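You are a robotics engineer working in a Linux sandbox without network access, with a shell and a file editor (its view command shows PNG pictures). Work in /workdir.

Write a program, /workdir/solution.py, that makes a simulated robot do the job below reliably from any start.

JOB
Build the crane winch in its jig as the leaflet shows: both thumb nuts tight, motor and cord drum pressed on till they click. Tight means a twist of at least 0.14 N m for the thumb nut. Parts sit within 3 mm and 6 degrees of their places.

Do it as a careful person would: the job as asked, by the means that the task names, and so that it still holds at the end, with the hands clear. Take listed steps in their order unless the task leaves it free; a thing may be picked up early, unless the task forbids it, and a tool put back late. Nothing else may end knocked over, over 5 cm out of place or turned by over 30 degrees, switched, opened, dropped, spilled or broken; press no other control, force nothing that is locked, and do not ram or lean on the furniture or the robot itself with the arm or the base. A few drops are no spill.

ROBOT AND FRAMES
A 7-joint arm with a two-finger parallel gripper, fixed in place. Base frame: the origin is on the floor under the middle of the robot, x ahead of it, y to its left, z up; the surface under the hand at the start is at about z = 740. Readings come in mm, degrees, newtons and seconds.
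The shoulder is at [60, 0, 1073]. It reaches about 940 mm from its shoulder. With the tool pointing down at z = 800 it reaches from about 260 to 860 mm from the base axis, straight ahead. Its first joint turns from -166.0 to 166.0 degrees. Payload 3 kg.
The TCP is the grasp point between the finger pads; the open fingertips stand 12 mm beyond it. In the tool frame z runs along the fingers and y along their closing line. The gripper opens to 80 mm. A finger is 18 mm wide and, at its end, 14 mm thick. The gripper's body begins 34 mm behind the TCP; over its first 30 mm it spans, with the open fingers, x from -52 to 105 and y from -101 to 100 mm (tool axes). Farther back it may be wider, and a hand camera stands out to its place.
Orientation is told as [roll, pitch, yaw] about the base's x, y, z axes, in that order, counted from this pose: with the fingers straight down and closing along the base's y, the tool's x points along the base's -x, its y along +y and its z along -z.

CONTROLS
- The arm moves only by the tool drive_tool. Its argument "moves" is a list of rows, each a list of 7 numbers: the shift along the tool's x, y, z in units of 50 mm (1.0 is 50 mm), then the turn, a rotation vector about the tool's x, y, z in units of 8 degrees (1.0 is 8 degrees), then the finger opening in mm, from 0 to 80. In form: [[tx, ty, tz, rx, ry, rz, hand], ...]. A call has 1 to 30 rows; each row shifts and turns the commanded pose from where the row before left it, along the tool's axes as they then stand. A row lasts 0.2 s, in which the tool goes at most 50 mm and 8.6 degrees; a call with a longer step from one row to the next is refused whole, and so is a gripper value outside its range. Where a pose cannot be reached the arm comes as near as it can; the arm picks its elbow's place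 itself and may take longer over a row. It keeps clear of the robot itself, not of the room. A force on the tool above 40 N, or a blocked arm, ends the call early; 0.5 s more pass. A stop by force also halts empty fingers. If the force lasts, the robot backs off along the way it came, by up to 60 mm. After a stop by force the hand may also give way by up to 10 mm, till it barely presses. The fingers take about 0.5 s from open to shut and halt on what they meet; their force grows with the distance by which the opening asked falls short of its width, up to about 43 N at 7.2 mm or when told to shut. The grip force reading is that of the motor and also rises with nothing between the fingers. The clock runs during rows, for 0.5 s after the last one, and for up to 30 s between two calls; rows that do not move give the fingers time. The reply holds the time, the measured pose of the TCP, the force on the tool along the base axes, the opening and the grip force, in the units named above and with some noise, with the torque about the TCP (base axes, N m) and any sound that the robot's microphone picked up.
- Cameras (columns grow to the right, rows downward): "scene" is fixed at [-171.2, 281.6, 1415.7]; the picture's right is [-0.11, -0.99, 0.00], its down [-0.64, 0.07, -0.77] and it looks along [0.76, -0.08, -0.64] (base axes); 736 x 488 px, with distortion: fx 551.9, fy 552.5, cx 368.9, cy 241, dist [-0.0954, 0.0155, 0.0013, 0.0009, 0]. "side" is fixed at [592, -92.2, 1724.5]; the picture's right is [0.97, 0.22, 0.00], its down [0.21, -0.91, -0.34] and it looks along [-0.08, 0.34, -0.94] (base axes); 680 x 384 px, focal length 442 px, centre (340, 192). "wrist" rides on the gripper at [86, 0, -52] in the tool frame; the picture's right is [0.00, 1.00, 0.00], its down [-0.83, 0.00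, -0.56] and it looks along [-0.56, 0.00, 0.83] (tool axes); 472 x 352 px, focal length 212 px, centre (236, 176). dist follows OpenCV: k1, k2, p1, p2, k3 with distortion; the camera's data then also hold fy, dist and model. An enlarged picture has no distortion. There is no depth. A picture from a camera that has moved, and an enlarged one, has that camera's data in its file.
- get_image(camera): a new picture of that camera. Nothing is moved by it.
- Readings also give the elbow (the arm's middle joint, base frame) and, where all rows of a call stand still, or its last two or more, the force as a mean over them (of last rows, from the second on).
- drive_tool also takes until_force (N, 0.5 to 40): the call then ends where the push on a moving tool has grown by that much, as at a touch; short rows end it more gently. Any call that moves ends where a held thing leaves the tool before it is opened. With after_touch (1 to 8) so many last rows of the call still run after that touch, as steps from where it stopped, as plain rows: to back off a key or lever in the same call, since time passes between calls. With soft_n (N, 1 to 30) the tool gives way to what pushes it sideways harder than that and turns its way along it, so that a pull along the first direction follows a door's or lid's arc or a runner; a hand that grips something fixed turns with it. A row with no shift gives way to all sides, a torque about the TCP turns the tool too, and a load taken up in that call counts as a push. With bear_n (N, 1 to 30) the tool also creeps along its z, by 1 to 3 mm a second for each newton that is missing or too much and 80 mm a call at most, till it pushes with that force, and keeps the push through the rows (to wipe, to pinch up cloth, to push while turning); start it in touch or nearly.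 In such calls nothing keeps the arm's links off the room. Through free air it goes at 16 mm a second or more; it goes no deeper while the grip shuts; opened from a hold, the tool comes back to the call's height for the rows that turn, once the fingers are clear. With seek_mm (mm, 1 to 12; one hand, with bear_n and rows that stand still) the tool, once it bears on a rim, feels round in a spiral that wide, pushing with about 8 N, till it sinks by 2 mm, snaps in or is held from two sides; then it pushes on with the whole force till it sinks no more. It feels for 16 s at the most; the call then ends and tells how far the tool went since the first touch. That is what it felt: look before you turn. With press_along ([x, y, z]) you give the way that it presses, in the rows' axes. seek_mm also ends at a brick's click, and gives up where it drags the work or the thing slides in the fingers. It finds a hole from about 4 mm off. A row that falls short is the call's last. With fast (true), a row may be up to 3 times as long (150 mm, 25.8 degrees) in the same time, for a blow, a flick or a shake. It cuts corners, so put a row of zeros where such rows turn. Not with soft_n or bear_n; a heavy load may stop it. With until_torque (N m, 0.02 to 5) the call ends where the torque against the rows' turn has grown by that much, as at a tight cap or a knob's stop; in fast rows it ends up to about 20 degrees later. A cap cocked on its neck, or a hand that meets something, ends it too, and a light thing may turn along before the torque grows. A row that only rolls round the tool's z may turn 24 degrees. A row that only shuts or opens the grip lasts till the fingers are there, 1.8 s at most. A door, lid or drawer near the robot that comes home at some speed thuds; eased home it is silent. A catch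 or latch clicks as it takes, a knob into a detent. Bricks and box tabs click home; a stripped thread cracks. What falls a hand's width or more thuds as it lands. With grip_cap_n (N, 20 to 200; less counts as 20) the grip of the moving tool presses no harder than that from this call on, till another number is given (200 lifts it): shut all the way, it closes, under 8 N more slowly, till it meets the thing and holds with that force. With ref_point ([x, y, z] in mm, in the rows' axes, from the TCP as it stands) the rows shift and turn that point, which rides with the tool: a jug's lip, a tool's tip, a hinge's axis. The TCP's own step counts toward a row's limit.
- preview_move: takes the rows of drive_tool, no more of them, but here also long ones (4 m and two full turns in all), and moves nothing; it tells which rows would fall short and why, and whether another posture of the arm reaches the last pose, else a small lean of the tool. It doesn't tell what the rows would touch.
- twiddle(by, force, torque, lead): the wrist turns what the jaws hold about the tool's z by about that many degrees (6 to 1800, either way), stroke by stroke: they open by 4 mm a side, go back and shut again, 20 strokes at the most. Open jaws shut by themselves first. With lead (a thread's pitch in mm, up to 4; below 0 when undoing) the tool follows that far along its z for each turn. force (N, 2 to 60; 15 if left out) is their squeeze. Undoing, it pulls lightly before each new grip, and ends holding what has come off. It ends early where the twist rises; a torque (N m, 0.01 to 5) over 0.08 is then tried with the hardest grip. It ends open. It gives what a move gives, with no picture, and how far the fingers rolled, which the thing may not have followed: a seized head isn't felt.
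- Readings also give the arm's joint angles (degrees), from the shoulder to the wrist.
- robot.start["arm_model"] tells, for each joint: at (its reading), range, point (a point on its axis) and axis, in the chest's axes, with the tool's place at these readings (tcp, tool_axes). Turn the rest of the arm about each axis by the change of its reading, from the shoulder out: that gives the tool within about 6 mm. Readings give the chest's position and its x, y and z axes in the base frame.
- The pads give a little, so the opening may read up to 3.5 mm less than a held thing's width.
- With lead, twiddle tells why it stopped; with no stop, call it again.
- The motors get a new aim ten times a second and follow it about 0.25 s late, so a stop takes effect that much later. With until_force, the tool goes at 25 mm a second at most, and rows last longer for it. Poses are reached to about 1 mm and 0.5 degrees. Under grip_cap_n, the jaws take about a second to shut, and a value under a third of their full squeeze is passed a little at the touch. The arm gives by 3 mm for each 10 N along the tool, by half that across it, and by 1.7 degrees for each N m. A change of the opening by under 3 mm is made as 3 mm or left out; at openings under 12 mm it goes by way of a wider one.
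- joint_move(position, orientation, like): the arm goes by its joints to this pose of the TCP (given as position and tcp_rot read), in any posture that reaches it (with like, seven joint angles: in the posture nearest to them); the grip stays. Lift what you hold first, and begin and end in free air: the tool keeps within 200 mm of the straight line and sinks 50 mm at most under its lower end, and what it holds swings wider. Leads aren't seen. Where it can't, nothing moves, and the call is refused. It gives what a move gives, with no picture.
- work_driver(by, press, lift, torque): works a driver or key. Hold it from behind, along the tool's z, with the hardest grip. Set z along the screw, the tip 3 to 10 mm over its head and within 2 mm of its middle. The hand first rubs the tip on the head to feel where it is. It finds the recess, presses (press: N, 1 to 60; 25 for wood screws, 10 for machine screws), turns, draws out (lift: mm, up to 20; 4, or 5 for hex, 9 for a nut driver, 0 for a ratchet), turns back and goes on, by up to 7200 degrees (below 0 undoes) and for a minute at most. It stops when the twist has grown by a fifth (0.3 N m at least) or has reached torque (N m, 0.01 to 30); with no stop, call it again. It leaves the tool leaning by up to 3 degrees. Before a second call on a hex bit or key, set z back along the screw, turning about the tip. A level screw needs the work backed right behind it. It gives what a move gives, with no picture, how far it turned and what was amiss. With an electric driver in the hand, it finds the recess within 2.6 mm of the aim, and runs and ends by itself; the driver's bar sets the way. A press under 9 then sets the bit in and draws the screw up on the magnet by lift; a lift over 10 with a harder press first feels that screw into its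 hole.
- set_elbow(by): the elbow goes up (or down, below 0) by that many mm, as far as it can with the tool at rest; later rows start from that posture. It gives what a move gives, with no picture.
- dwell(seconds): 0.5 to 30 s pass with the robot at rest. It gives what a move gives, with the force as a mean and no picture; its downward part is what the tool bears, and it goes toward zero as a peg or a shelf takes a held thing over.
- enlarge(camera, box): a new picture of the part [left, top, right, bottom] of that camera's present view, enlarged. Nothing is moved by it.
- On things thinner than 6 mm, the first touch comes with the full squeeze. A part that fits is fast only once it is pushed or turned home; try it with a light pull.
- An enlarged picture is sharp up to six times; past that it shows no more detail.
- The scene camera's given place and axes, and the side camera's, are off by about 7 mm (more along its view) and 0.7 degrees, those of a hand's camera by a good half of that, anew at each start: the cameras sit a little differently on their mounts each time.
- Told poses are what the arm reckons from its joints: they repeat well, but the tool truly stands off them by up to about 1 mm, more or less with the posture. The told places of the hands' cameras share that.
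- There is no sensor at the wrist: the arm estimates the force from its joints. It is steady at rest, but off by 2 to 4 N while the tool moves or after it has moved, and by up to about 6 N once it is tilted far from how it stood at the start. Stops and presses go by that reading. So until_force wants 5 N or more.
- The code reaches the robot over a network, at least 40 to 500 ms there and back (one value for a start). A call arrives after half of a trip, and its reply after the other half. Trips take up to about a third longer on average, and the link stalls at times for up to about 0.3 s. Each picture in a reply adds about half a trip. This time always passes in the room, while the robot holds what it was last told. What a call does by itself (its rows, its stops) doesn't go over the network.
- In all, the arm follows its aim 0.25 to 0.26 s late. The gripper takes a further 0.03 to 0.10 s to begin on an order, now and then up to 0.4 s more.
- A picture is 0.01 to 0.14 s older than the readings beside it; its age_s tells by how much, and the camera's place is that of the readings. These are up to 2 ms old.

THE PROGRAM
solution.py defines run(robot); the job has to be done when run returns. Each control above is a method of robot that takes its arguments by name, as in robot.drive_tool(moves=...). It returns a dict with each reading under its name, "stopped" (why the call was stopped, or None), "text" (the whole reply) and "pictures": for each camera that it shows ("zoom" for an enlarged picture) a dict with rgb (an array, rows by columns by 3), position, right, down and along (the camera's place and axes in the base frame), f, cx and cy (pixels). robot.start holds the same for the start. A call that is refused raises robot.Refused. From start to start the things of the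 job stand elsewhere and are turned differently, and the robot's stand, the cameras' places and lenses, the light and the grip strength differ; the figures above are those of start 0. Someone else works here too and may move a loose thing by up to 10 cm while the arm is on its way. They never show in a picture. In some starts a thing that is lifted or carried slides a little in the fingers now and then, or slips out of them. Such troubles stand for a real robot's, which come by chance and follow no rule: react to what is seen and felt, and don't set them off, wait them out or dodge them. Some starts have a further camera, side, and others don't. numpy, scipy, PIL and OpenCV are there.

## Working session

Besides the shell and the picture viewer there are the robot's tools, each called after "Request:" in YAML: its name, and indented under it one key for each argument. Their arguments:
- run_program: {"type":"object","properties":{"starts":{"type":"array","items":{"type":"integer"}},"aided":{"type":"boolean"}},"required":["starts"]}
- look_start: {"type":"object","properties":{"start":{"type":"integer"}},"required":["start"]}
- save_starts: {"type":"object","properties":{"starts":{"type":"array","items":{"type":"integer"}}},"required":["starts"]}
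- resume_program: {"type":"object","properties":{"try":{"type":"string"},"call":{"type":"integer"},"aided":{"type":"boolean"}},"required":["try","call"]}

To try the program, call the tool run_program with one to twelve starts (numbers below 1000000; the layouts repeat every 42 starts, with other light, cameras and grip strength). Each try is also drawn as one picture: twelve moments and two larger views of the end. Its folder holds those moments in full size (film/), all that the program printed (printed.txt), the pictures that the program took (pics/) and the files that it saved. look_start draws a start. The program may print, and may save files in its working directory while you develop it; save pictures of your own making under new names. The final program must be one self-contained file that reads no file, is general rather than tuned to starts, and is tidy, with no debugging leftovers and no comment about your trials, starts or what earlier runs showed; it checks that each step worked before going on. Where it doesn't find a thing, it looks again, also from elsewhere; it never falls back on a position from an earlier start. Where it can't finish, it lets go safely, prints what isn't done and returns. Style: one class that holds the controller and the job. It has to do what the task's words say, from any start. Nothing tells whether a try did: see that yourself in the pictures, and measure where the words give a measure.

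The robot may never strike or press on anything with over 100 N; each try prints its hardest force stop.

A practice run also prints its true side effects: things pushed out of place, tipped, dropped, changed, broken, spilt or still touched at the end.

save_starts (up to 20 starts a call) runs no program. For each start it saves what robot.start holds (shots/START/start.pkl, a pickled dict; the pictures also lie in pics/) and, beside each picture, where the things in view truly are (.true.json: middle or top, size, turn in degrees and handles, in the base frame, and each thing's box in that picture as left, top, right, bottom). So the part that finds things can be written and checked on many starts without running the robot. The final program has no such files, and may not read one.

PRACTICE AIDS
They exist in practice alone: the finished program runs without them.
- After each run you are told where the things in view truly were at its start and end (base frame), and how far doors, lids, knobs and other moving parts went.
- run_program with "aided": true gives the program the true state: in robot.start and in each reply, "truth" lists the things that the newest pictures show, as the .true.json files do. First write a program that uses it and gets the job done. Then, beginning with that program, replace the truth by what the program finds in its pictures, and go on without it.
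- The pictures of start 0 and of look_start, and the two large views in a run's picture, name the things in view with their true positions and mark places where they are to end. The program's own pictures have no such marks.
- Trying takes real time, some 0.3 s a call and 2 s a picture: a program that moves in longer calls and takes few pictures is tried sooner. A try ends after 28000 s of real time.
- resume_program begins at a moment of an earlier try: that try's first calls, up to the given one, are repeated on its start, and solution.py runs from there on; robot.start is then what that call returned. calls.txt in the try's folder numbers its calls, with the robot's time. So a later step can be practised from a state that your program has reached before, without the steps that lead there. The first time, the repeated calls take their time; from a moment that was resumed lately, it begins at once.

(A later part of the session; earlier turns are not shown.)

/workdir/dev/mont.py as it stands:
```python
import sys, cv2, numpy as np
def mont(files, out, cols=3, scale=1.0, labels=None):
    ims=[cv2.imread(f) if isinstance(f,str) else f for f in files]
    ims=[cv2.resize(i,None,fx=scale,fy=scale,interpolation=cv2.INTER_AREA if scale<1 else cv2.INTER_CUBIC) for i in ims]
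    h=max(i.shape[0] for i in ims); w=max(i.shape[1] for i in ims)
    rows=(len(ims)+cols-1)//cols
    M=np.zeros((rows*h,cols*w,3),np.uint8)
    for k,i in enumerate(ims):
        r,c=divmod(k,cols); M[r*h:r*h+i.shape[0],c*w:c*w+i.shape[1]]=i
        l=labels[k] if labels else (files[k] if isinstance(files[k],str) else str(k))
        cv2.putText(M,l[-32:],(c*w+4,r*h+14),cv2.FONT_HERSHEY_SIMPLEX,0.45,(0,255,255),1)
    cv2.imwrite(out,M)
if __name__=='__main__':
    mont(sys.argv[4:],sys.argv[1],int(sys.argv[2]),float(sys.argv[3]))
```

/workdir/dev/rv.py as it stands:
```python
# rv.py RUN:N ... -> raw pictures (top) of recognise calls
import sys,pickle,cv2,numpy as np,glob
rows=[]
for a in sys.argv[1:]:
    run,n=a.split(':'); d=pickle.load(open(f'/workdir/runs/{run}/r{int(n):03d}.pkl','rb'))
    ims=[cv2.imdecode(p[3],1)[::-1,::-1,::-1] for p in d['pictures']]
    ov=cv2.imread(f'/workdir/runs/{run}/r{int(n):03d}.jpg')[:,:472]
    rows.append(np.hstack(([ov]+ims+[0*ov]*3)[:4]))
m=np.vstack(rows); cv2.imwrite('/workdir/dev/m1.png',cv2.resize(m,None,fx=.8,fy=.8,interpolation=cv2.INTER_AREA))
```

```bash
cd /workdir && cat dev/hooks.py dev/off.py dev/sh.py; dev/sum.sh 035 1500; ls runs/035_start4 | head -30
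```

```text
# ======================= DEV HOOKS =======================
import pickle, glob, time
np.set_printoptions(suppress=True, linewidth=200)
LOGF = open('log.txt', 'w')
NCALL = [0]
NFIT = [0]
def log(*a):
    print(*a, file=LOGF, flush=True)
def R(x, n=1): return np.round(np.asarray(x, float), n).tolist()
class Spy:
    def __init__(s, robot): s._r = robot; s.start = robot.start; s.Refused = robot.Refused; s.w = None
    def __getattr__(s, k):
        f = getattr(s._r, k)
        def g(**kw):
            NCALL[0] += 1
            r = f(**kw)
            if 'position' in r:
                o = {a: b for a, b in kw.items() if a != 'moves'}
                p = apply(inv(s.w.floor), r['position'])
                extra = {a: b for a, b in r.items() if a not in ('stopped','text','t','position','tcp_rot','force','torque','width','gripper_force','joint angles','elbow','chest position','chest axes','pictures','truth','mean force',"joints allow a turn about the tool's z of")}
                log(f"#{NCALL[0]} t{r['t']:.0f} {k[:5]} n{len(kw.get('moves', []))}", o or '', 'p', R(p, 2), R(np.array(r['tcp_rot']) - [0, 0, yaw_of(s.w.floor)]), 'F', r['force'], 'T', r['torque'][2], 'w', r['width'], 'g', r['gripper_force'], 'j3/7', r['joint angles'][2], r['joint angles'][6], (r['stopped'] or '')[:70], {a: str(b)[:60] for a, b in extra.items() if not a.startswith('stopped in')} or '')
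                if k != 'drive_tool' or kw.get('bear_n'): log('    TEXT', ' | '.join(l for l in r['text'].split('\n') if not l.startswith(('t:','position','tcp_rot','force','width','gripper','joint','elbow','chest'))))
            if r.get('heard'): log('    HEARD', r['heard'])
            if 'truth' in r and 'pictures' in r and r['pictures']:
                w = s.w; now = {}
                for t in r['truth']:
                    c = np.array(t['centre'], float)
                    if w.held and TRUE[w.held] == t['name'] and norm(c - w.hand[:3, 3]) < 45:
                        mid = (CLOUDS[w.held].min(0) + CLOUDS[w.held].max(0)) / 2
                        log('    TRUE in hand', R(apply(inv(w.hand), c)), 'tilt', t['tilt'], 'mine', R(apply(w.in_hand, mid)), 'tilt', R(tilt_of(w.hand @ w.in_hand)))
                        continue
                    old = SEEN.setdefault(t['name'], [])
                    key = np.r_[c, t['tilt'] / 3]
                    if all(norm(key - o) > 3 for o in old):
                        old.append(key)
                        if len(old) > (2 if t['name'] in ('thumb nut', 'short shaft') else 1): log('    TRUE moved', t['name'], R(apply(inv(w.floor), c)), 'yaw', R(wrap(t['yaw'] - yaw_of(w.floor))), 'tilt', t['tilt'])
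            return r
        return g
SEEN = {}
TRUE = {'case': 'winch case', 'bridge': 'bridge plate', 'left shaft': 'short shaft', 'middle shaft': 'short shaft', 'left nut': 'thumb nut', 'right nut': 'thumb nut', 'motor': 'winch motor', 'drum': 'cord drum', **{k: k for k in ('long shaft', 'red gear', 'green gear', 'white gear', 'spacer')}}
def overlay(w, pic, body, others=(), k=1.0):
    im = np.clip(pic.image, 0, 255).astype('u1')[..., ::-1].copy()
    uv, n, _, _ = w.edges(pic, body, others, np.eye(4))
    if len(uv):
        off, cl = w.nearest_edges(pic.image, uv, n, 1.5)
        for a, o, c in zip(uv, off, cl):
            cv2.circle(im, tuple(np.round(a * 16).astype(int)), 10, (255, 255, 0) if abs(o) < 1 and c > .4 else (255, 0, 255), -1, cv2.LINE_AA, 4)
    return im[::-1, ::-1].copy()
_fit = WinchBuilder.fit
def fit(self, body, pictures, spread, pivot, others=()):
    motion, support = _fit(self, body, pictures, spread, pivot, others)
    NFIT[0] += 1
    nm = '+'.join(next((k for k, v in [*SHAPES.items(), *TOOTHLESS.items()] if v is s), '?') for s, _ in body)[:40]
    P = inv(self.floor) @ motion @ body[0][1]
    log(f'   fit{NFIT[0]} {nm} q={support:.2f} d', R(untwist(inv(pivot) @ motion @ pivot), 2), 'at', R(P[:3, 3], 2), R(yaw_of(P)), 'tilt', R(tilt_of(P)))
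    cv2.imwrite(f'f{NFIT[0]:03d}.jpg', overlay(self, pictures[-1], [(s, motion @ p) for s, p in body], others))
    pickle.dump(dict(body=[([(type(x).__name__, *x) for x in s], p) for s, p in body], others=[([(type(x).__name__, *x) for x in s], p) for s, p in others],
        pictures=[tuple(p._replace(image=cv2.imencode('.png', np.clip(p.image + .5, 0, 255).astype('u1'))[1])) for p in pictures], spread=spread, pivot=pivot, mount=self.mount_error, motion=motion, floor=self.floor), open(f'f{NFIT[0]:03d}.pkl', 'wb'))
    return motion, support
WinchBuilder.fit = fit
def save(w, tag):
    pickle.dump({k: v for k, v in w.__dict__.items() if k not in ('robot', 'reply', 'survey', 'mount')}, open(f'state_{tag.replace(" ", "_")}.pkl', 'wb'))
    log(f'=== STATE {tag} after call {NCALL[0]}')
def make(robot, state=None):
    spy = Spy(robot); w = WinchBuilder(spy); spy.w = w
    if state:
        w.__dict__.update(pickle.load(open(glob.glob('/workdir/runs/' + state)[0], 'rb'))); w.read(robot.start); w.aim = w.hand
    return w

def traced(fn):
    f = getattr(WinchBuilder, fn)
    def g(self, *a, **k):
        log(f'>> {fn}', *[x for x in a if isinstance(x, str)])
        out = f(self, *a, **k)
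        log(f'<< {fn}', *[x for x in a if isinstance(x, str)], out if isinstance(out, (bool, np.bool_, float, list)) else '', f'gap {self.gap(a[0]):.1f}' if fn in ('insert', 'press_home') else '')
        if fn == 'comb': log('   FOUND', a[0], told(self, a[0], self.pose[a[0]]))
        if fn == 'mount': self.built.append(a[0]); save(self, a[0]); self.built.pop()
        if fn == 'survey': save(self, 'survey')
        return out
    setattr(WinchBuilder, fn, g)
for fn in ('survey', 'mount', 'pick', 'insert', 'press_home', 'check_seat', 'search', 'put_down', 'take_stock', 'tighten', 'comb'): traced(fn)
def packed(p): return tuple(p._replace(image=cv2.imencode('.png', np.clip(p.image + .5, 0, 255).astype('u1'))[1]))
def told(w, name, pose): return f"at {R(apply(inv(w.floor) @ pose, MIDDLES[name]))} tilt {tilt_of(pose):.1f} yaw {wrap(yaw_of(pose) - yaw_of(w.floor)):.0f}"
_recognise = WinchBuilder.recognise
def recognise(self, name, pictures, point, reach, height):
    t = time.process_time(); out = _recognise(self, name, pictures, point, reach, height)
    log(f'   REC r{NCALL[0]} {name} {"3d" if height else "scan"} {R(apply(inv(self.floor), point), 0)} score {out[0][0]:.2f}', told(self, name, out[0][1]), f'{time.process_time() - t:.1f}s')
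    pickle.dump(dict(name=name, pictures=[packed(p) for p in pictures], args=(point, reach, height), pose=dict(self.pose), floor=self.floor, mount=self.mount_error, leaflet=self.leaflet, built=list(self.built), on_tray=list(self.on_tray), out=out[:5]), open(f'r{NCALL[0]:03d}.pkl', 'wb'))
    cv2.imwrite(f'r{NCALL[0]:03d}.jpg', np.hstack([overlay(self, p, [(TOOTHLESS[name], out[0][1])]) for p in pictures]))
    return out
WinchBuilder.recognise = recognise
_choose = WinchBuilder.choose_grip
def choose_grip(self, name):
    t = time.process_time()
    if name in self.astray: save(self, f'grip{NCALL[0]}')
    out = _choose(self, name); h = out[0]
    if name in self.astray: log(f'   GRIP {name}', told(self, name, self.pose[name]), f'pitch {-np.degrees(np.arcsin(h[2, 0])):.0f} roll {np.degrees(np.arcsin(h[2, 1])):.0f} wrist {self.wrist(h):.0f} in-hand tilt {tilt_of(inv(h) @ self.pose[name]):.0f}', 'hold', R(apply(inv(self.pose[name]), h[:3, 3])), out[1:], f'{time.process_time() - t:.1f}s')
    return out
WinchBuilder.choose_grip = choose_grip
_print = print
def print(*a, **k):
    _print(*a, **k)
    if 'file' not in k: log('PRINT', *a)
_picture = WinchBuilder.picture
def picture(self, points=None):
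    p = _picture(self, points)
    if points is None:
        pickle.dump((tuple(p._replace(image=cv2.imencode('.png', np.clip(p.image + .5, 0, 255).astype('u1'))[1])), self.mount_error, self.floor, self.pose), open(f'o{NCALL[0]:03d}.pkl', 'wb'))
    return p
WinchBuilder.picture = picture
def quick_nuts():
    def tighten(self, name): return True
    WinchBuilder.tighten = tighten
    _s = WinchBuilder.check_seat
    WinchBuilder.check_seat = lambda self, name: True if name in NUTS else _s(self, name)
def finish(w):
    """the job from a saved state on"""
    w.survey = lambda: None
    _m = w.mount
    done = list(w.built)
    def mount(name):
        if name in done: w.built.remove(name); return True
        return _m(name)
    w.mount = mount
    w.build()
def lab_drops(robot, groups):
    """opens the fingers once in mid-carry for one part of each group"""
    rng = np.random.default_rng(int(robot.start['pictures']['scene']['rgb'].astype(int).sum()))
    DROP = [g[rng.integers(len(g))] for g in groups]
    log('LAB drops', DROP)
    _r = WinchBuilder.run_rows
    def run_rows(self, rows, goal, **o):
        if self.held in DROP and len(rows) > 9 and not o:
            DROP.remove(self.held); k = int(rng.integers(3, min(len(rows), 28) - 1))
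            self.read(self.robot.drive_tool(moves=rows[:k] + [r[:6] + [min(self.width + 8, 80)] for r in rows[k:k + 2]]))
            self.aim, self.grip_width = self.hand, 99
            raise RuntimeError(f'LAB dropped the {self.held} at row {k} of {len(rows)}')
        return _r(self, rows, goal, **o)
    WinchBuilder.run_rows = run_rows
_fish = WinchBuilder.fish_out
def fish_out(self, name):
    log('>> fish_out', name, told(self, name, self.pose[name])); _fish(self, name); log('<< fish_out', self.held)
WinchBuilder.fish_out = fish_out
# offline harness
import sys,pickle,glob,json,time
sys.path.insert(0,'/workdir/dev')
from mont import mont
import os
src=''.join(open(f).read() for f in sorted(glob.glob('/workdir/src/[a-y]_*.py')))
if 'class WinchBuilder' not in src: src=src.replace('    # ------------------------------------------------------------------ pictures','class WinchBuilder:\n    #',1)
exec(compile(src,'winch','exec'))
def blank():
    w=WinchBuilder.__new__(WinchBuilder); w.mount_error=np.eye(4); w.pose={}; w.random=np.random.default_rng(0); w.width=80; w.held=None
    return w
def LP(w,run,n):
    f=glob.glob(f'/workdir/runs/{run}/v{n:03d}_*.pkl')[0]
    p,r=pickle.load(open(f,'rb')); w.width=r['width']; return w.develop(p)
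def overlay(w,pic,body,others=(),k=1.5):
    im=cv2.resize(np.clip(pic.image,0,255).astype('u1')[...,::-1],None,fx=k,fy=k,interpolation=cv2.INTER_CUBIC)
    uv,n,_,_=w.edges(pic,body,others,np.eye(4))
    if len(uv):
        off,cl=w.nearest_edges(pic.image,uv,n,1.5)
        for a,o,c in zip(uv,off,cl):
            cv2.circle(im,tuple(np.round(((a+.5)*k-.5)*16).astype(int)),13,(255,255,0) if abs(o)<1 and c>.4 else (255,0,255),-1,cv2.LINE_AA,4)
    return im[::-1,::-1].copy()
def truth(s):
    out={}
    for f in glob.glob(f'/workdir/shots/{s}/pics/*.true.json'):
        for t in json.load(open(f))['things']: out[(t['name'],tuple(t['centre']))]=t
    return list(out.values())
def LF(run,n):
    d=pickle.load(open(glob.glob(f'/workdir/runs/{run}*/f{n:03d}.pkl')[0],'rb'))
    mk=lambda L:[([globals()[x[0]](*x[1:]) for x in s],p) for s,p in L]
    d['body'],d['others']=mk(d['body']),mk(d['others'])
    d['pictures']=[Picture(*p)._replace(image=cv2.imdecode(p[3],1).astype('f4')) for p in d['pictures']]
    w=blank(); w.mount_error=d['mount']; w.floor=d['floor']
    return w,d
def refine(cases,make,P,spread,sd=0.4,quiet=False,show=None,hunt=True):
    """cases: list of (w,picture,pose,others); make(P)->shape; joint LSQ of P and each pose."""
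    P=dict(P); P0=dict(P); keys=list(P); spread=np.maximum(spread,1e-4); n=len(keys)
    poses=[(w.fit([(make(P),T)],[p],spread,T,o)[0] if hunt else np.eye(4))@T for w,p,T,o in cases]
    for reach in (4,3,3,2,2,1.5,1.5):
        A=np.diag(np.r_[[sd**-2.]*n,np.tile(spread**-2,len(cases))]); 
        g=np.r_[[(P0[k]-P[k])/sd**2 for k in keys],np.concatenate([-untwist(inv(c[2])@T)/spread**2 for c,T in zip(cases,poses)])]; qs=[]
        for i,((w,p,_,o),T) in enumerate(zip(cases,poses)):
            uv,nr,sl,sc=w.edges(p,[(make(P),T)],o,T); J=np.zeros((len(uv),len(g)))
            for j,k in enumerate(keys):
                u2=w.edges(p,[(make({**P,k:P[k]+1e-7}),T)],o,T)[0]
                if len(u2)==len(uv): J[:,j]=((u2-uv)*nr).sum(1)/1e-7
            J[:,n+6*i:n+6*i+6]=np.einsum('ni,nij->nj',nr,sl)
            off,cl=w.nearest_edges(p.image,uv,nr,reach); wt=cl/(1+(off/(.5*reach))**2)**2/1.0
            A+=(J.T*wt)@J; g+=(J.T*wt)@off; qs.append(round(float((cl*(abs(off)<1)).mean()),2))
        x=np.linalg.solve(A,g)
        for j,k in enumerate(keys): P[k]+=x[j]
        poses=[T@twist(x[n+6*i:n+6*i+6]) for i,T in enumerate(poses)]
    s=np.sqrt(np.diag(inv(A)))
    print(' '.join(f'{k}={P[k]:.2f}({s[j]:.2f})' for j,k in enumerate(keys)),'q',qs)
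    if not quiet:
        for c,T in zip(cases,poses): print('    ',np.round(untwist(inv(c[0].floor)@T),2).tolist())
    if show is not None: show+= [overlay(w,p,[(make(P),T)],o,1) for (w,p,_,o),T in zip(cases,poses)]
    return P
def case_of(run,n,fitted=True,i=0,pic=-1):
    w,d=LF(run,n); return (w,d['pictures'][pic],(d['motion'] if fitted else np.eye(4))@d['body'][i][1],d['others'])
def LS(run,tag):
    w=blank(); w.__dict__.update(pickle.load(open(glob.glob(f'/workdir/runs/{run}/state_{tag}.pkl')[0],'rb'))); w.joints=[0]*7; return w
def describe(w,name,h):
    P=inv(w.floor)@h
    return f'at {np.round(P[:3,3],1)} yaw {yaw_of(P):.0f} pitch {-np.degrees(np.arcsin(h[2,0])):.0f} roll {np.degrees(np.arcsin(h[2,1])):.0f} wrist {w.wrist(h):.0f} in-hand tilt {tilt_of(inv(h)@w.pose[name]):.0f}'
exec(open('/workdir/dev/off.py').read())
import re
def LR(f):
    d=pickle.load(open(f,'rb'))
    d['pictures']=[Picture(*p)._replace(image=cv2.imdecode(p[3],1).astype('f4')) for p in d['pictures']]
    w=blank(); w.mount_error=d['mount']; w.floor=d['floor']; w.pose=dict(d['pose']); w.leaflet=d['leaflet']; w.built=d['built']; w.on_tray=d['on_tray']
    return w,d
def records(run):
    for dd in sorted(glob.glob(f'/workdir/runs/{run}*/')):
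        last={}
        for l in open(dd+'log.txt'):
            m=re.match(r'\s+TRUE moved (.*?) (\[.*\]) yaw (\S+) tilt (\S+)',l)
            if m: last[m[1]]=(np.array(eval(m[2])),float(m[4]))
            m=re.match(r'\s+REC r(\d+) (.*? shaft) (3d|scan) (\[.*?\])',l)
            if m: yield dd.split('start')[1][:-1],int(m[1]),m[3],np.array(eval(m[4])),last.get('long shaft' if 'long' in m[2] else 'short shaft'),f'{dd}r{int(m[1]):03d}.pkl'
== 035_start0: 139 265.2 s dr | The winch is built.
    grip43.4; LAB dropped the middle shaft at row 6 of 13.#71; comb middle shaft#73; FOUND middle shaft at [64.4, 73.8, 0.8] tilt 90.0 yaw 48; the middle shaft has to be gripped anew.#92; put_down#92
== 035_start1: 248 535.9 s dr | Stopped: no way was found to mount the left shaft. Not done: left shaft, middle shaft, long shaft.
    grip29.3; STOP#48:row 4: LEFT; the left shaft slipped out of the fingers.#48; comb left shaft#50; FOUND left shaft at [304.9, -24.4, 8.2] tilt 90.0 yaw 9; the left shaft has to be gripped anew.#73; put_down#73; comb left shaft#80; FOUND left shaft at [138.9, -149.4, 1.5] tilt 90.0 yaw 164; the left shaft has to be gripped anew.#92; put_down#92; comb left shaft#97; FOUND left shaft at [124.5, -150.1, 1.5] tilt 90.0 yaw 179; the left shaft has to be gripped anew.#117; put_down#117; comb left shaft#122; FOUND left shaft at [126.0, -137.9, 2.2] tilt 90.0 yaw -46; the fingers missed the left shaft.#142; comb left shaft#144; FOUND left shaft at [181.2, -77.8, 0.7] tilt 90.0 yaw 171; the left shaft lies where it cannot be gripped well.#164; put_down#164; comb left shaft#169; FOUND left shaft at [140.6, -147.5, 1.5] tilt 90.0 yaw -11; the left shaft has to be gripped anew.#181; put_down#181; com
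== 035_start10: 156 280.5 s dr | The winch is built.
    grip28.2; LAB dropped the left shaft at row 17 of 19.#52; comb left shaft#54; FOUND left shaft at [-19.7, -15.2, 14.6] tilt 90.0 yaw 32; the left shaft lies where it cannot be gripped well.#70; put_down#70; comb left shaft#75; FOUND left shaft at [-71.5, -109.1, 1.5] tilt 90.0 yaw -45; the left shaft has to be gripped anew.#88; put_down#88
== 035_start12: 239 504.6 s dr | The winch is built.
    grip28.0; STOP#50:row 13: LEFT; the left shaft slipped out of the fingers.#50; comb left shaft#52; FOUND left shaft at [96.6, 23.8, 12.7] tilt 90.0 yaw -1; the left shaft has to be gripped anew.#73; put_down#73; comb left shaft#78; FOUND left shaft at [233.6, -133.8, 2.2] tilt 90.0 yaw -59; the left shaft has to be gripped anew.#97; put_down#97; LAB dropped the middle shaft at row 13 of 15.#129; comb middle shaft#131; FOUND middle shaft at [-16.1, -13.1, 13.6] tilt 81.1 yaw 20; the middle shaft lies where it cannot be gripped well.#142; comb middle shaft#144; FOUND middle shaft at [-16.1, -13.1, 12.9] tilt 90.0 yaw 19; the middle shaft lies where it cannot be gripped well.#149; comb middle shaft#151; FOUND middle shaft at [-16.1, -13.8, 13.6] tilt 90.0 yaw 19; the middle shaft lies where it cannot be gripped well.#156; comb middle shaft#158; FOUND middle shaft at [-16.1, -13.1, 14.3] til
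== 035_start13: 173 341.1 s dr | The winch is built.
    grip42.1; LAB dropped the left shaft at row 9 of 19.#50; comb left shaft#52; FOUND left shaft at [115.9, -6.7, 1.4] tilt 90.0 yaw 80; the left shaft lies where it cannot be gripped well.#71; put_down#71; comb left shaft#76; FOUND left shaft at [101.3, -119.8, 1.5] tilt 90.0 yaw 20; the left shaft has to be gripped anew.#88; put_down#88; comb left shaft#95; FOUND left shaft at [102.3, -109.7, 1.5] tilt 90.0 yaw 98; the left shaft has to be gripped anew.#106; put_down#106
== 035_start16: 156 290.6 s dr | The winch is built.
    grip33.2; LAB dropped the middle shaft at row 13 of 16.#69; comb middle shaft#71; FOUND middle shaft at [-11.3, 91.1, 2.2] tilt 90.0 yaw -30; the middle shaft has to be gripped anew.#90; put_down#90; comb middle shaft#95; FOUND middle shaft at [-36.7, -149.0, 1.5] tilt 90.0 yaw 150; the middle shaft has to be gripped anew.#106; put_down#106
== 035_start17: 136 284.5 s dr | The winch is built.
    grip44.0; LAB dropped the long shaft at row 7 of 10.#94; comb long shaft#96; FOUND long shaft at [35.0, 9.9, 14.7] tilt 90.0 yaw 153; the long shaft lies where it cannot be gripped well.#108; put_down#108; comb long shaft#113; FOUND long shaft at [-208.6, -63.2, 1.3] tilt 90.0 yaw 45
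== 035_start4: 1159 2714.0 s  | The winch is built.
    grip37.0; LAB dropped the middle shaft at row 14 of 16.#70; comb middle shaft#72; FOUND middle shaft at [67.5, -3.2, 54.7] tilt 25.9 yaw -45; the fingers missed the middle shaft.#329; comb middle shaft#331; FOUND middle shaft at [66.1, -2.7, 49.3] tilt 13.9 yaw -62; seek(middle shaft)#600; seek(middle shaft)#611; seek(middle shaft)#621; seek(middle shaft)#633; insert middle shaft  gap 1.7 x4; the middle shaft is not seen in its place.#635; comb middle shaft#637; FOUND middle shaft at [0.8, -2.2, 61.8] tilt 23.6 yaw -68; insert middle shaft  gap 0.7 x3; the middle shaft is not seen in its place.#677; comb middle shaft#679; FOUND middle shaft at [8.6, -25.8, 57.1] tilt 20.5 yaw -64; seek(middle shaft)#753; the middle shaft is not seen in its place.#755; comb middle shaft#757; FOUND middle shaft at [-3.3, -3.7, 57.8] tilt 14.6 yaw 164; insert middle shaft  gap -0.3 x3; the middle shaft is n
== 035_start5: 363 729.2 s dr | Stopped: no way was found to mount the left shaft. Not done: left shaft, middle shaft, long shaft.
    grip35.8; LAB dropped the left shaft at row 8 of 18.#49; comb left shaft#51; FOUND left shaft at [114.1, 2.2, 5.9] tilt 65.3 yaw 162; insert left shaft  gap -0.4 x13; the left shaft is not seen in its place.#163; comb left shaft#165; FOUND left shaft at [-67.0, -0.2, 39.3] tilt 11.9 yaw -110; insert left shaft  gap -1.5 x6; the left shaft is not seen in its place.#275; comb left shaft#277; FOUND left shaft at [17.8, -2.8, 17.6] tilt 90.0 yaw 66; the left shaft lies where it cannot be gripped well.#296; comb left shaft#297; FOUND left shaft at [17.4, -2.3, 17.6] tilt 90.0 yaw 70; the left shaft lies where it cannot be gripped well.#306; comb left shaft#307; FOUND left shaft at [16.9, -0.9, 17.6] tilt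 90.0 yaw -109; the left shaft lies where it cannot be gripped well.#317; comb left shaft#318; FOUND left shaft at [16.4, -0.5, 17.6] tilt 90.0 yaw -112; the left shaft lies where it cannot be
== 035_start6: 209 386.9 s dr | The winch is built.
    grip28.0; LAB dropped the left shaft at row 6 of 16.#50; comb left shaft#52; FOUND left shaft at [119.6, 11.5, 1.4] tilt 90.0 yaw 43; the left shaft has to be gripped anew.#71; put_down#71; STOP#73:row 5: LEFT; comb left shaft#75; FOUND left shaft at [96.6, -55.6, 1.4] tilt 90.0 yaw 43; the left shaft lies where it cannot be gripped well.#91; put_down#91; comb left shaft#96; FOUND left shaft at [71.0, -149.1, 0.2] tilt 90.0 yaw 42; the left shaft lies where it cannot be gripped well.#101; comb left shaft#105; FOUND left shaft at [71.5, -148.6, 1.5] tilt 90.0 yaw -138; the fingers missed the left shaft.#117; comb left shaft#119; FOUND left shaft at [49.9, -205.2, 1.5] tilt 90.0 yaw 42; the left shaft has to be gripped anew.#139; put_down#139
== 035_start7: 133 338.2 s dr | Stopped: no way was found to mount the middle shaft. Not done: middle shaft, long shaft.
    grip43.1; LAB dropped the middle shaft at row 13 of 15.#67; comb middle shaft#69; FOUND middle shaft at [3.3, 10.1, 13.0] tilt 90.0 yaw 24; the middle shaft lies where it cannot be gripped well.#74; comb middle shaft#76; FOUND middle shaft at [3.3, 9.5, 13.6] tilt 90.0 yaw 26; the middle shaft lies where it cannot be gripped well.#81; comb middle shaft#83; FOUND middle shaft at [3.3, 9.5, 13.0] tilt 90.0 yaw -156; the middle shaft lies where it cannot be gripped well.#88; comb middle shaft#90; FOUND middle shaft at [3.3, 10.1, 13.6] tilt 90.0 yaw 25; the middle shaft lies where it cannot be gripped well.#95; comb middle shaft#97; FOUND middle shaft at [2.6, 9.5, 13.0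] tilt 90.0 yaw 26; the middle shaft lies where it cannot be gripped well.#102; comb middle shaft#104; FOUND middle shaft at [2.6, 9.5, 13.6] tilt 90.0 yaw 25; the middle shaft lies where it cannot be gripped well.#109; comb 
== 035_start9: 156 251.4 s dr | The winch is built.
    grip33.6; LAB dropped the left shaft at row 7 of 19.#50; comb left shaft#52; FOUND left shaft at [157.3, 52.5, 0.9] tilt 90.0 yaw 8; the left shaft has to be gripped anew.#71; put_down#71; comb left shaft#76; FOUND left shaft at [130.1, -120.0, 1.5] tilt 90.0 yaw -0; the left shaft has to be gripped anew.#87; put_down#87
calls.txt
f001.jpg
f001.pkl
f002.jpg
f002.pkl
f003.jpg
f003.pkl
f004.jpg
f004.pkl
f005.jpg
f005.pkl
f006.jpg
f006.pkl
f007.jpg
f007.pkl
f008.jpg
f008.pkl
f009.jpg
f009.pkl
f010.jpg
f010.pkl
f011.jpg
f011.pkl
f012.jpg
f012.pkl
f013.jpg
f013.pkl
f014.jpg
f014.pkl
f015.jpg
```

```bash
cd /workdir && grep -n "TRUE moved\|LAB\|REC" runs/035_start4/log.txt | head -70 | cut -c1-170; ls runs/035_start4 | grep -v '^[fro][0-9]' | head -30
```

```text
1:LAB drops ['middle shaft']
55:    TRUE moved winch case [-4.3, -0.4, 32.8] yaw -0.3 tilt 0
90:    TRUE moved short shaft [-18.4, -0.3, 29.8] yaw -105.3 tilt 0
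108:PRINT Trying again: LAB dropped the middle shaft at row 14 of 16.
113:    TRUE moved short shaft [5.6, -0.5, 29.8] yaw -168.3 tilt 0
116:   REC r78 middle shaft 3d [4.0, -0.0, 42.0] score 0.42 at [3.6, 0.1, 34.5] tilt 6.1 yaw -153 3.4s
118:   REC r80 middle shaft scan [4.0, -0.0, 15.0] score 0.59 at [73.9, -2.7, 15.0] tilt 9.0 yaw 148 0.7s
122:   REC r86 middle shaft 3d [74.0, -3.0, 42.0] score 0.26 at [67.3, 0.2, 39.3] tilt 10.0 yaw 106 3.3s
126:   REC r92 middle shaft 3d [-81.0, -2.0, 42.0] score 0.31 at [-67.1, -0.5, 52.0] tilt 26.5 yaw 170 3.3s
128:   REC r94 middle shaft scan [65.0, 60.0, 15.0] score 0.59 at [65.6, -10.7, 15.0] tilt 18.0 yaw -66 0.7s
132:   REC r100 middle shaft 3d [64.0, -14.0, 42.0] score 0.29 at [66.1, 1.1, 40.7] tilt 6.7 yaw 147 3.4s
139:   REC r108 middle shaft 3d [94.0, 44.0, 29.0] score 0.31 at [91.3, 36.3, 13.8] tilt 42.6 yaw -174 2.7s
141:   REC r110 middle shaft scan [-65.0, 60.0, 15.0] score 0.60 at [-63.5, -9.8, 15.0] tilt 18.0 yaw -94 0.8s
145:   REC r116 middle shaft 3d [-63.0, -10.0, 42.0] score 0.31 at [-68.2, -3.2, 42.0] tilt 7.5 yaw 97 3.7s
149:   REC r122 middle shaft 3d [-97.0, 43.0, 29.0] score 0.32 at [-93.4, 38.5, 16.9] tilt 29.0 yaw 15 2.6s
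151:   REC r124 middle shaft scan [65.0, -70.0, 15.0] score 0.62 at [71.1, 11.0, 15.0] tilt 18.0 yaw 128 0.7s
155:   REC r130 middle shaft 3d [71.0, 11.0, 42.0] score 0.37 at [69.6, -4.5, 56.0] tilt 30.0 yaw -32 3.6s
159:   REC r136 middle shaft 3d [95.0, -36.0, 29.0] score 0.29 at [90.6, -41.9, 13.8] tilt 22.5 yaw -70 2.6s
161:   REC r138 middle shaft scan [-65.0, -70.0, 15.0] score 0.64 at [-64.6, 11.1, 15.0] tilt 18.0 yaw -94 0.7s
166:   REC r145 middle shaft 3d [-65.0, 11.0, 42.0] score 0.35 at [-68.9, -0.7, 42.7] tilt 9.8 yaw 46 3.5s
170:   REC r151 middle shaft 3d [-95.0, -43.0, 29.0] score 0.29 at [-93.6, -37.3, 13.6] tilt 30.1 yaw -140 2.8s
172:   REC r153 middle shaft scan [65.0, 170.0, 15.0] score -1.00 at [65.0, 170.0, 15.0] tilt 0.0 yaw 45 0.7s
174:   REC r155 middle shaft scan [-65.0, 170.0, 15.0] score -1.00 at [-65.0, 170.0, 15.0] tilt 0.0 yaw 45 0.8s
176:   REC r157 middle shaft scan [195.0, 60.0, 15.0] score 0.17 at [202.2, -4.2, 15.0] tilt 27.0 yaw -107 0.7s
178:   REC r159 middle shaft scan [195.0, -70.0, 15.0] score 0.27 at [174.3, -56.7, 15.0] tilt 0.0 yaw 45 0.8s
180:   REC r161 middle shaft scan [-195.0, 60.0, 15.0] score 0.43 at [-272.2, 71.7, 15.0] tilt 18.0 yaw 72 0.8s
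182:   REC r163 middle shaft scan [65.0, -200.0, 15.0] score 0.55 at [37.3, -268.7, 15.0] tilt 18.0 yaw 45 0.7s
186:   REC r169 middle shaft 3d [37.0, -269.0, 18.0] score 0.31 at [50.9, -282.4, 23.5] tilt 52.4 yaw -17 1.9s
188:   REC r171 middle shaft scan [-195.0, -70.0, 15.0] score 0.25 at [-175.9, -19.2, 15.0] tilt 0.0 yaw 45 0.8s
190:   REC r173 middle shaft scan [-65.0, -200.0, 15.0] score 0.54 at [-97.4, -263.9, 15.0] tilt 45.0 yaw 7 0.7s
194:   REC r179 middle shaft 3d [-97.0, -264.0, 18.0] score 0.37 at [-80.9, -268.3, 0.2] tilt 90.6 yaw 175 1.5s
198:   REC r185 middle shaft 3d [-82.0, -264.0, 18.0] score 0.31 at [-72.4, -268.3, 0.2] tilt 90.3 yaw 177 1.7s
201:   REC r188 middle shaft scan [195.0, 170.0, 15.0] score -1.00 at [195.0, 170.0, 15.0] tilt 0.0 yaw 45 0.7s
203:   REC r190 middle shaft scan [-195.0, 170.0, 15.0] score -1.00 at [-195.0, 170.0, 15.0] tilt 0.0 yaw 45 0.8s
205:   REC r192 middle shaft scan [195.0, -200.0, 15.0] score 0.41 at [150.5, -238.4, 15.0] tilt 27.0 yaw 7 0.9s
207:   REC r194 middle shaft scan [-195.0, -200.0, 15.0] score 0.55 at [-222.7, -264.9, 15.0] tilt 27.0 yaw 7 0.7s
211:   REC r200 middle shaft 3d [-223.0, -265.0, 18.0] score 0.36 at [-199.1, -266.9, 0.2] tilt 93.1 yaw -172 1.6s
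218:   REC r208 middle shaft 3d [-174.0, -265.0, 18.0] score 0.41 at [-150.1, -268.1, -0.5] tilt 90.6 yaw 176 1.9s
225:   REC r216 middle shaft 3d [-150.0, -268.0, 18.0] score 0.38 at [-161.0, -268.5, 3.5] tilt 89.6 yaw -177 2.4s
228:   REC r219 middle shaft scan [325.0, 60.0, 15.0] score 0.33 at [405.1, 54.8, 15.0] tilt 18.0 yaw -66 1.0s
230:   REC r221 middle shaft scan [325.0, -70.0, 15.0] score 0.35 at [405.2, -54.4, 15.0] tilt 72.0 yaw -85 0.8s
232:   REC r223 middle shaft scan [-325.0, 60.0, 15.0] score 0.32 at [-272.1, 78.6, 15.0] tilt 0.0 yaw 45 0.9s
234:   REC r225 middle shaft scan [-325.0, -70.0, 15.0] score 0.19 at [-292.8, -36.2, 15.0] tilt 18.0 yaw 17 1.1s
236:   REC r227 middle shaft scan [325.0, 170.0, 15.0] score 0.13 at [404.2, 177.1, 15.0] tilt 9.0 yaw -161 1.0s
238:   REC r229 middle shaft scan [-325.0, 170.0, 15.0] score 0.20 at [-403.2, 182.7, 15.0] tilt 0.0 yaw 45 1.1s
240:   REC r231 middle shaft scan [325.0, -200.0, 15.0] score 0.38 at [298.4, -239.5, 15.0] tilt 9.0 yaw -161 1.0s
243:   REC r234 middle shaft scan [-325.0, -200.0, 15.0] score 0.55 at [-317.8, -264.2, 15.0] tilt 9.0 yaw -161 0.8s
247:   REC r240 middle shaft 3d [-318.0, -264.0, 18.0] score 0.34 at [-299.0, -268.0, 4.2] tilt 76.9 yaw -5 1.7s
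251:   REC r246 middle shaft 3d [-336.0, -265.0, 18.0] score 0.32 at [-320.7, -267.0, 0.2] tilt 92.0 yaw -179 1.6s
253:   REC r248 middle shaft scan [4.0, -0.0, 15.0] score 0.63 at [65.4, 7.7, 15.0] tilt 18.0 yaw 17 1.1s
257:   REC r254 middle shaft 3d [-6.0, 6.0, 42.0] score 0.39 at [7.4, -3.7, 53.8] tilt 27.7 yaw -23 3.9s
259:   REC r256 middle shaft scan [65.0, 60.0, 15.0] score 0.60 at [58.1, 0.6, 15.0] tilt 27.0 yaw -69 1.1s
263:   REC r262 middle shaft 3d [58.0, 1.0, 42.0] score 0.42 at [67.5, -3.2, 54.7] tilt 25.9 yaw -39 5.2s
265:   REC r264 middle shaft scan [-65.0, 60.0, 15.0] score 0.56 at [-73.8, 0.7, 15.0] tilt 9.0 yaw -110 1.1s
267:   REC r266 middle shaft scan [65.0, -70.0, 15.0] score 0.58 at [77.7, 13.8, 15.0] tilt 0.0 yaw 45 1.1s
269:   REC r268 middle shaft scan [-65.0, -70.0, 15.0] score 0.55 at [-72.1, 18.7, 15.0] tilt 18.0 yaw -11 1.1s
273:   REC r274 middle shaft 3d [-67.0, -23.0, 42.0] score 0.35 at [-67.4, -0.2, 44.0] tilt 7.7 yaw 153 5.0s
275:   REC r276 middle shaft scan [65.0, 170.0, 15.0] score -1.00 at [65.0, 170.0, 15.0] tilt 0.0 yaw 45 0.8s
277:   REC r278 middle shaft scan [-65.0, 170.0, 15.0] score -1.00 at [-65.0, 170.0, 15.0] tilt 0.0 yaw 45 1.0s
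279:   REC r280 middle shaft scan [195.0, 60.0, 15.0] score 0.25 at [212.5, -12.7, 15.0] tilt 90.0 yaw 150 1.0s
281:   REC r282 middle shaft scan [195.0, -70.0, 15.0] score 0.28 at [176.3, -43.5, 15.0] tilt 27.0 yaw -69 0.9s
283:   REC r284 middle shaft scan [-195.0, 60.0, 15.0] score 0.50 at [-269.4, 80.2, 15.0] tilt 36.0 yaw -75 1.0s
287:   REC r290 middle shaft 3d [-269.0, 80.0, 24.0] score 0.36 at [-271.3, 80.2, 11.0] tilt 71.3 yaw -98 2.1s
289:   REC r292 middle shaft scan [65.0, -200.0, 15.0] score 0.34 at [123.6, -181.5, 15.0] tilt 9.0 yaw -7 0.7s
294:   REC r296 middle shaft scan [-195.0, -70.0, 15.0] score 0.16 at [-174.9, -12.6, 15.0] tilt 36.0 yaw 45 0.8s
296:   REC r298 middle shaft scan [-65.0, -200.0, 15.0] score 0.16 at [-81.5, -280.0, 15.0] tilt 90.0 yaw -113 0.9s
299:   REC r301 middle shaft scan [195.0, 170.0, 15.0] score -1.00 at [195.0, 170.0, 15.0] tilt 0.0 yaw 45 0.9s
301:   REC r303 middle shaft scan [-195.0, 170.0, 15.0] score -1.00 at [-195.0, 170.0, 15.0] tilt 0.0 yaw 45 1.7s
303:   REC r305 middle shaft scan [195.0, -200.0, 15.0] score 0.40 at [241.9, -239.9, 15.0] tilt 9.0 yaw -161 0.7s
305:   REC r307 middle shaft scan [-195.0, -200.0, 15.0] score 0.24 at [-185.1, -285.9, 15.0] tilt 45.0 yaw -79 0.8s
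calls.txt
film
film.png
log.txt
pics
printed.txt
solution.py
state_case.pkl
state_grip1088.pkl
state_grip324.pkl
state_grip580.pkl
state_grip643.pkl
state_grip735.pkl
state_grip983.pkl
state_left_shaft.pkl
state_long_shaft.pkl
state_middle_shaft.pkl
state_survey.pkl
```

```bash
cd /workdir && python dev/rv.py 035_start4:78 035_start4:262 && grep -h -A3 ">> check_seat .*shaft" runs/03[1-5]*/log.txt | grep "fit" | awk '{print $4}' | sort | uniq -c | tr '\n' ' '; echo; grep -A3 ">> check_seat .*shaft" runs/035_start[45]/log.txt | grep fit
```

```text
      1 q=0.09       1 q=0.16       1 q=0.19       1 q=0.21       1 q=0.25       1 q=0.30       1 q=0.33       1 q=0.39       1 q=0.46       1 q=0.50       1 q=0.51       2 q=0.56       1 q=0.57       2 q=0.59       1 q=0.60       1 q=0.61       2 q=0.62       3 q=0.63       3 q=0.64       2 q=0.65       3 q=0.67       2 q=0.68       3 q=0.69      10 q=0.70       7 q=0.71       1 q=0.72       1 q=0.73       5 q=0.74       7 q=0.75       4 q=0.76       5 q=0.77       4 q=0.78       2 q=0.79       2 q=0.80       1 q=0.82       2 q=0.83       2 q=0.84       3 q=0.85       2 q=0.87       1 q=0.89       2 q=0.90       2 q=0.91       1 q=0.92       1 q=0.93 
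runs/035_start4/log.txt-   fit22 left shaft q=0.75 d [-0.12, -0.26, 0.46, 0.28, -0.01, 0.0] at [-19.75, -1.05, 13.68] 74.7 tilt 0.4
runs/035_start4/log.txt-   fit51 middle shaft q=0.46 d [-1.23, -2.42, 0.43, 1.45, -0.74, 0.0] at [-0.15, 1.39, 13.73] -30.8 tilt 1.2
runs/035_start4/log.txt-   fit72 middle shaft q=0.19 d [0.4, -1.89, -0.09, 1.15, 0.25, -0.0] at [3.44, 0.61, 13.2] -90.3 tilt 0.8
runs/035_start4/log.txt-   fit83 middle shaft q=0.33 d [0.03, -0.41, 0.06, 0.23, 0.02, -0.0] at [3.79, 2.77, 13.34] -90.2 tilt 0.2
runs/035_start4/log.txt-   fit104 middle shaft q=0.21 d [-0.28, -0.55, -0.04, 0.37, -0.15, -0.0] at [5.56, -0.86, 13.23] 134.7 tilt 0.7
runs/035_start4/log.txt-   fit135 middle shaft q=0.39 d [1.53, -0.0, -0.2, 0.02, 0.93, -0.0] at [5.01, -1.47, 13.08] -30.3 tilt 0.9
runs/035_start4/log.txt-   fit143 long shaft q=0.89 d [0.14, -0.27, -1.88, 1.15, -0.34, -0.0] at [30.34, -0.94, 11.45] -44.9 tilt 1.6
runs/035_start5/log.txt-   fit78 left shaft q=0.62 d [0.34, 0.03, 0.08, -0.01, 0.23, 0.0] at [-21.88, 3.73, 12.88] -75.5 tilt 0.3
runs/035_start5/log.txt-   fit114 left shaft q=0.25 d [1.25, -1.1, -0.07, 0.67, 0.76, -0.0] at [-21.11, -0.05, 12.71] -105.3 tilt 1.5
```

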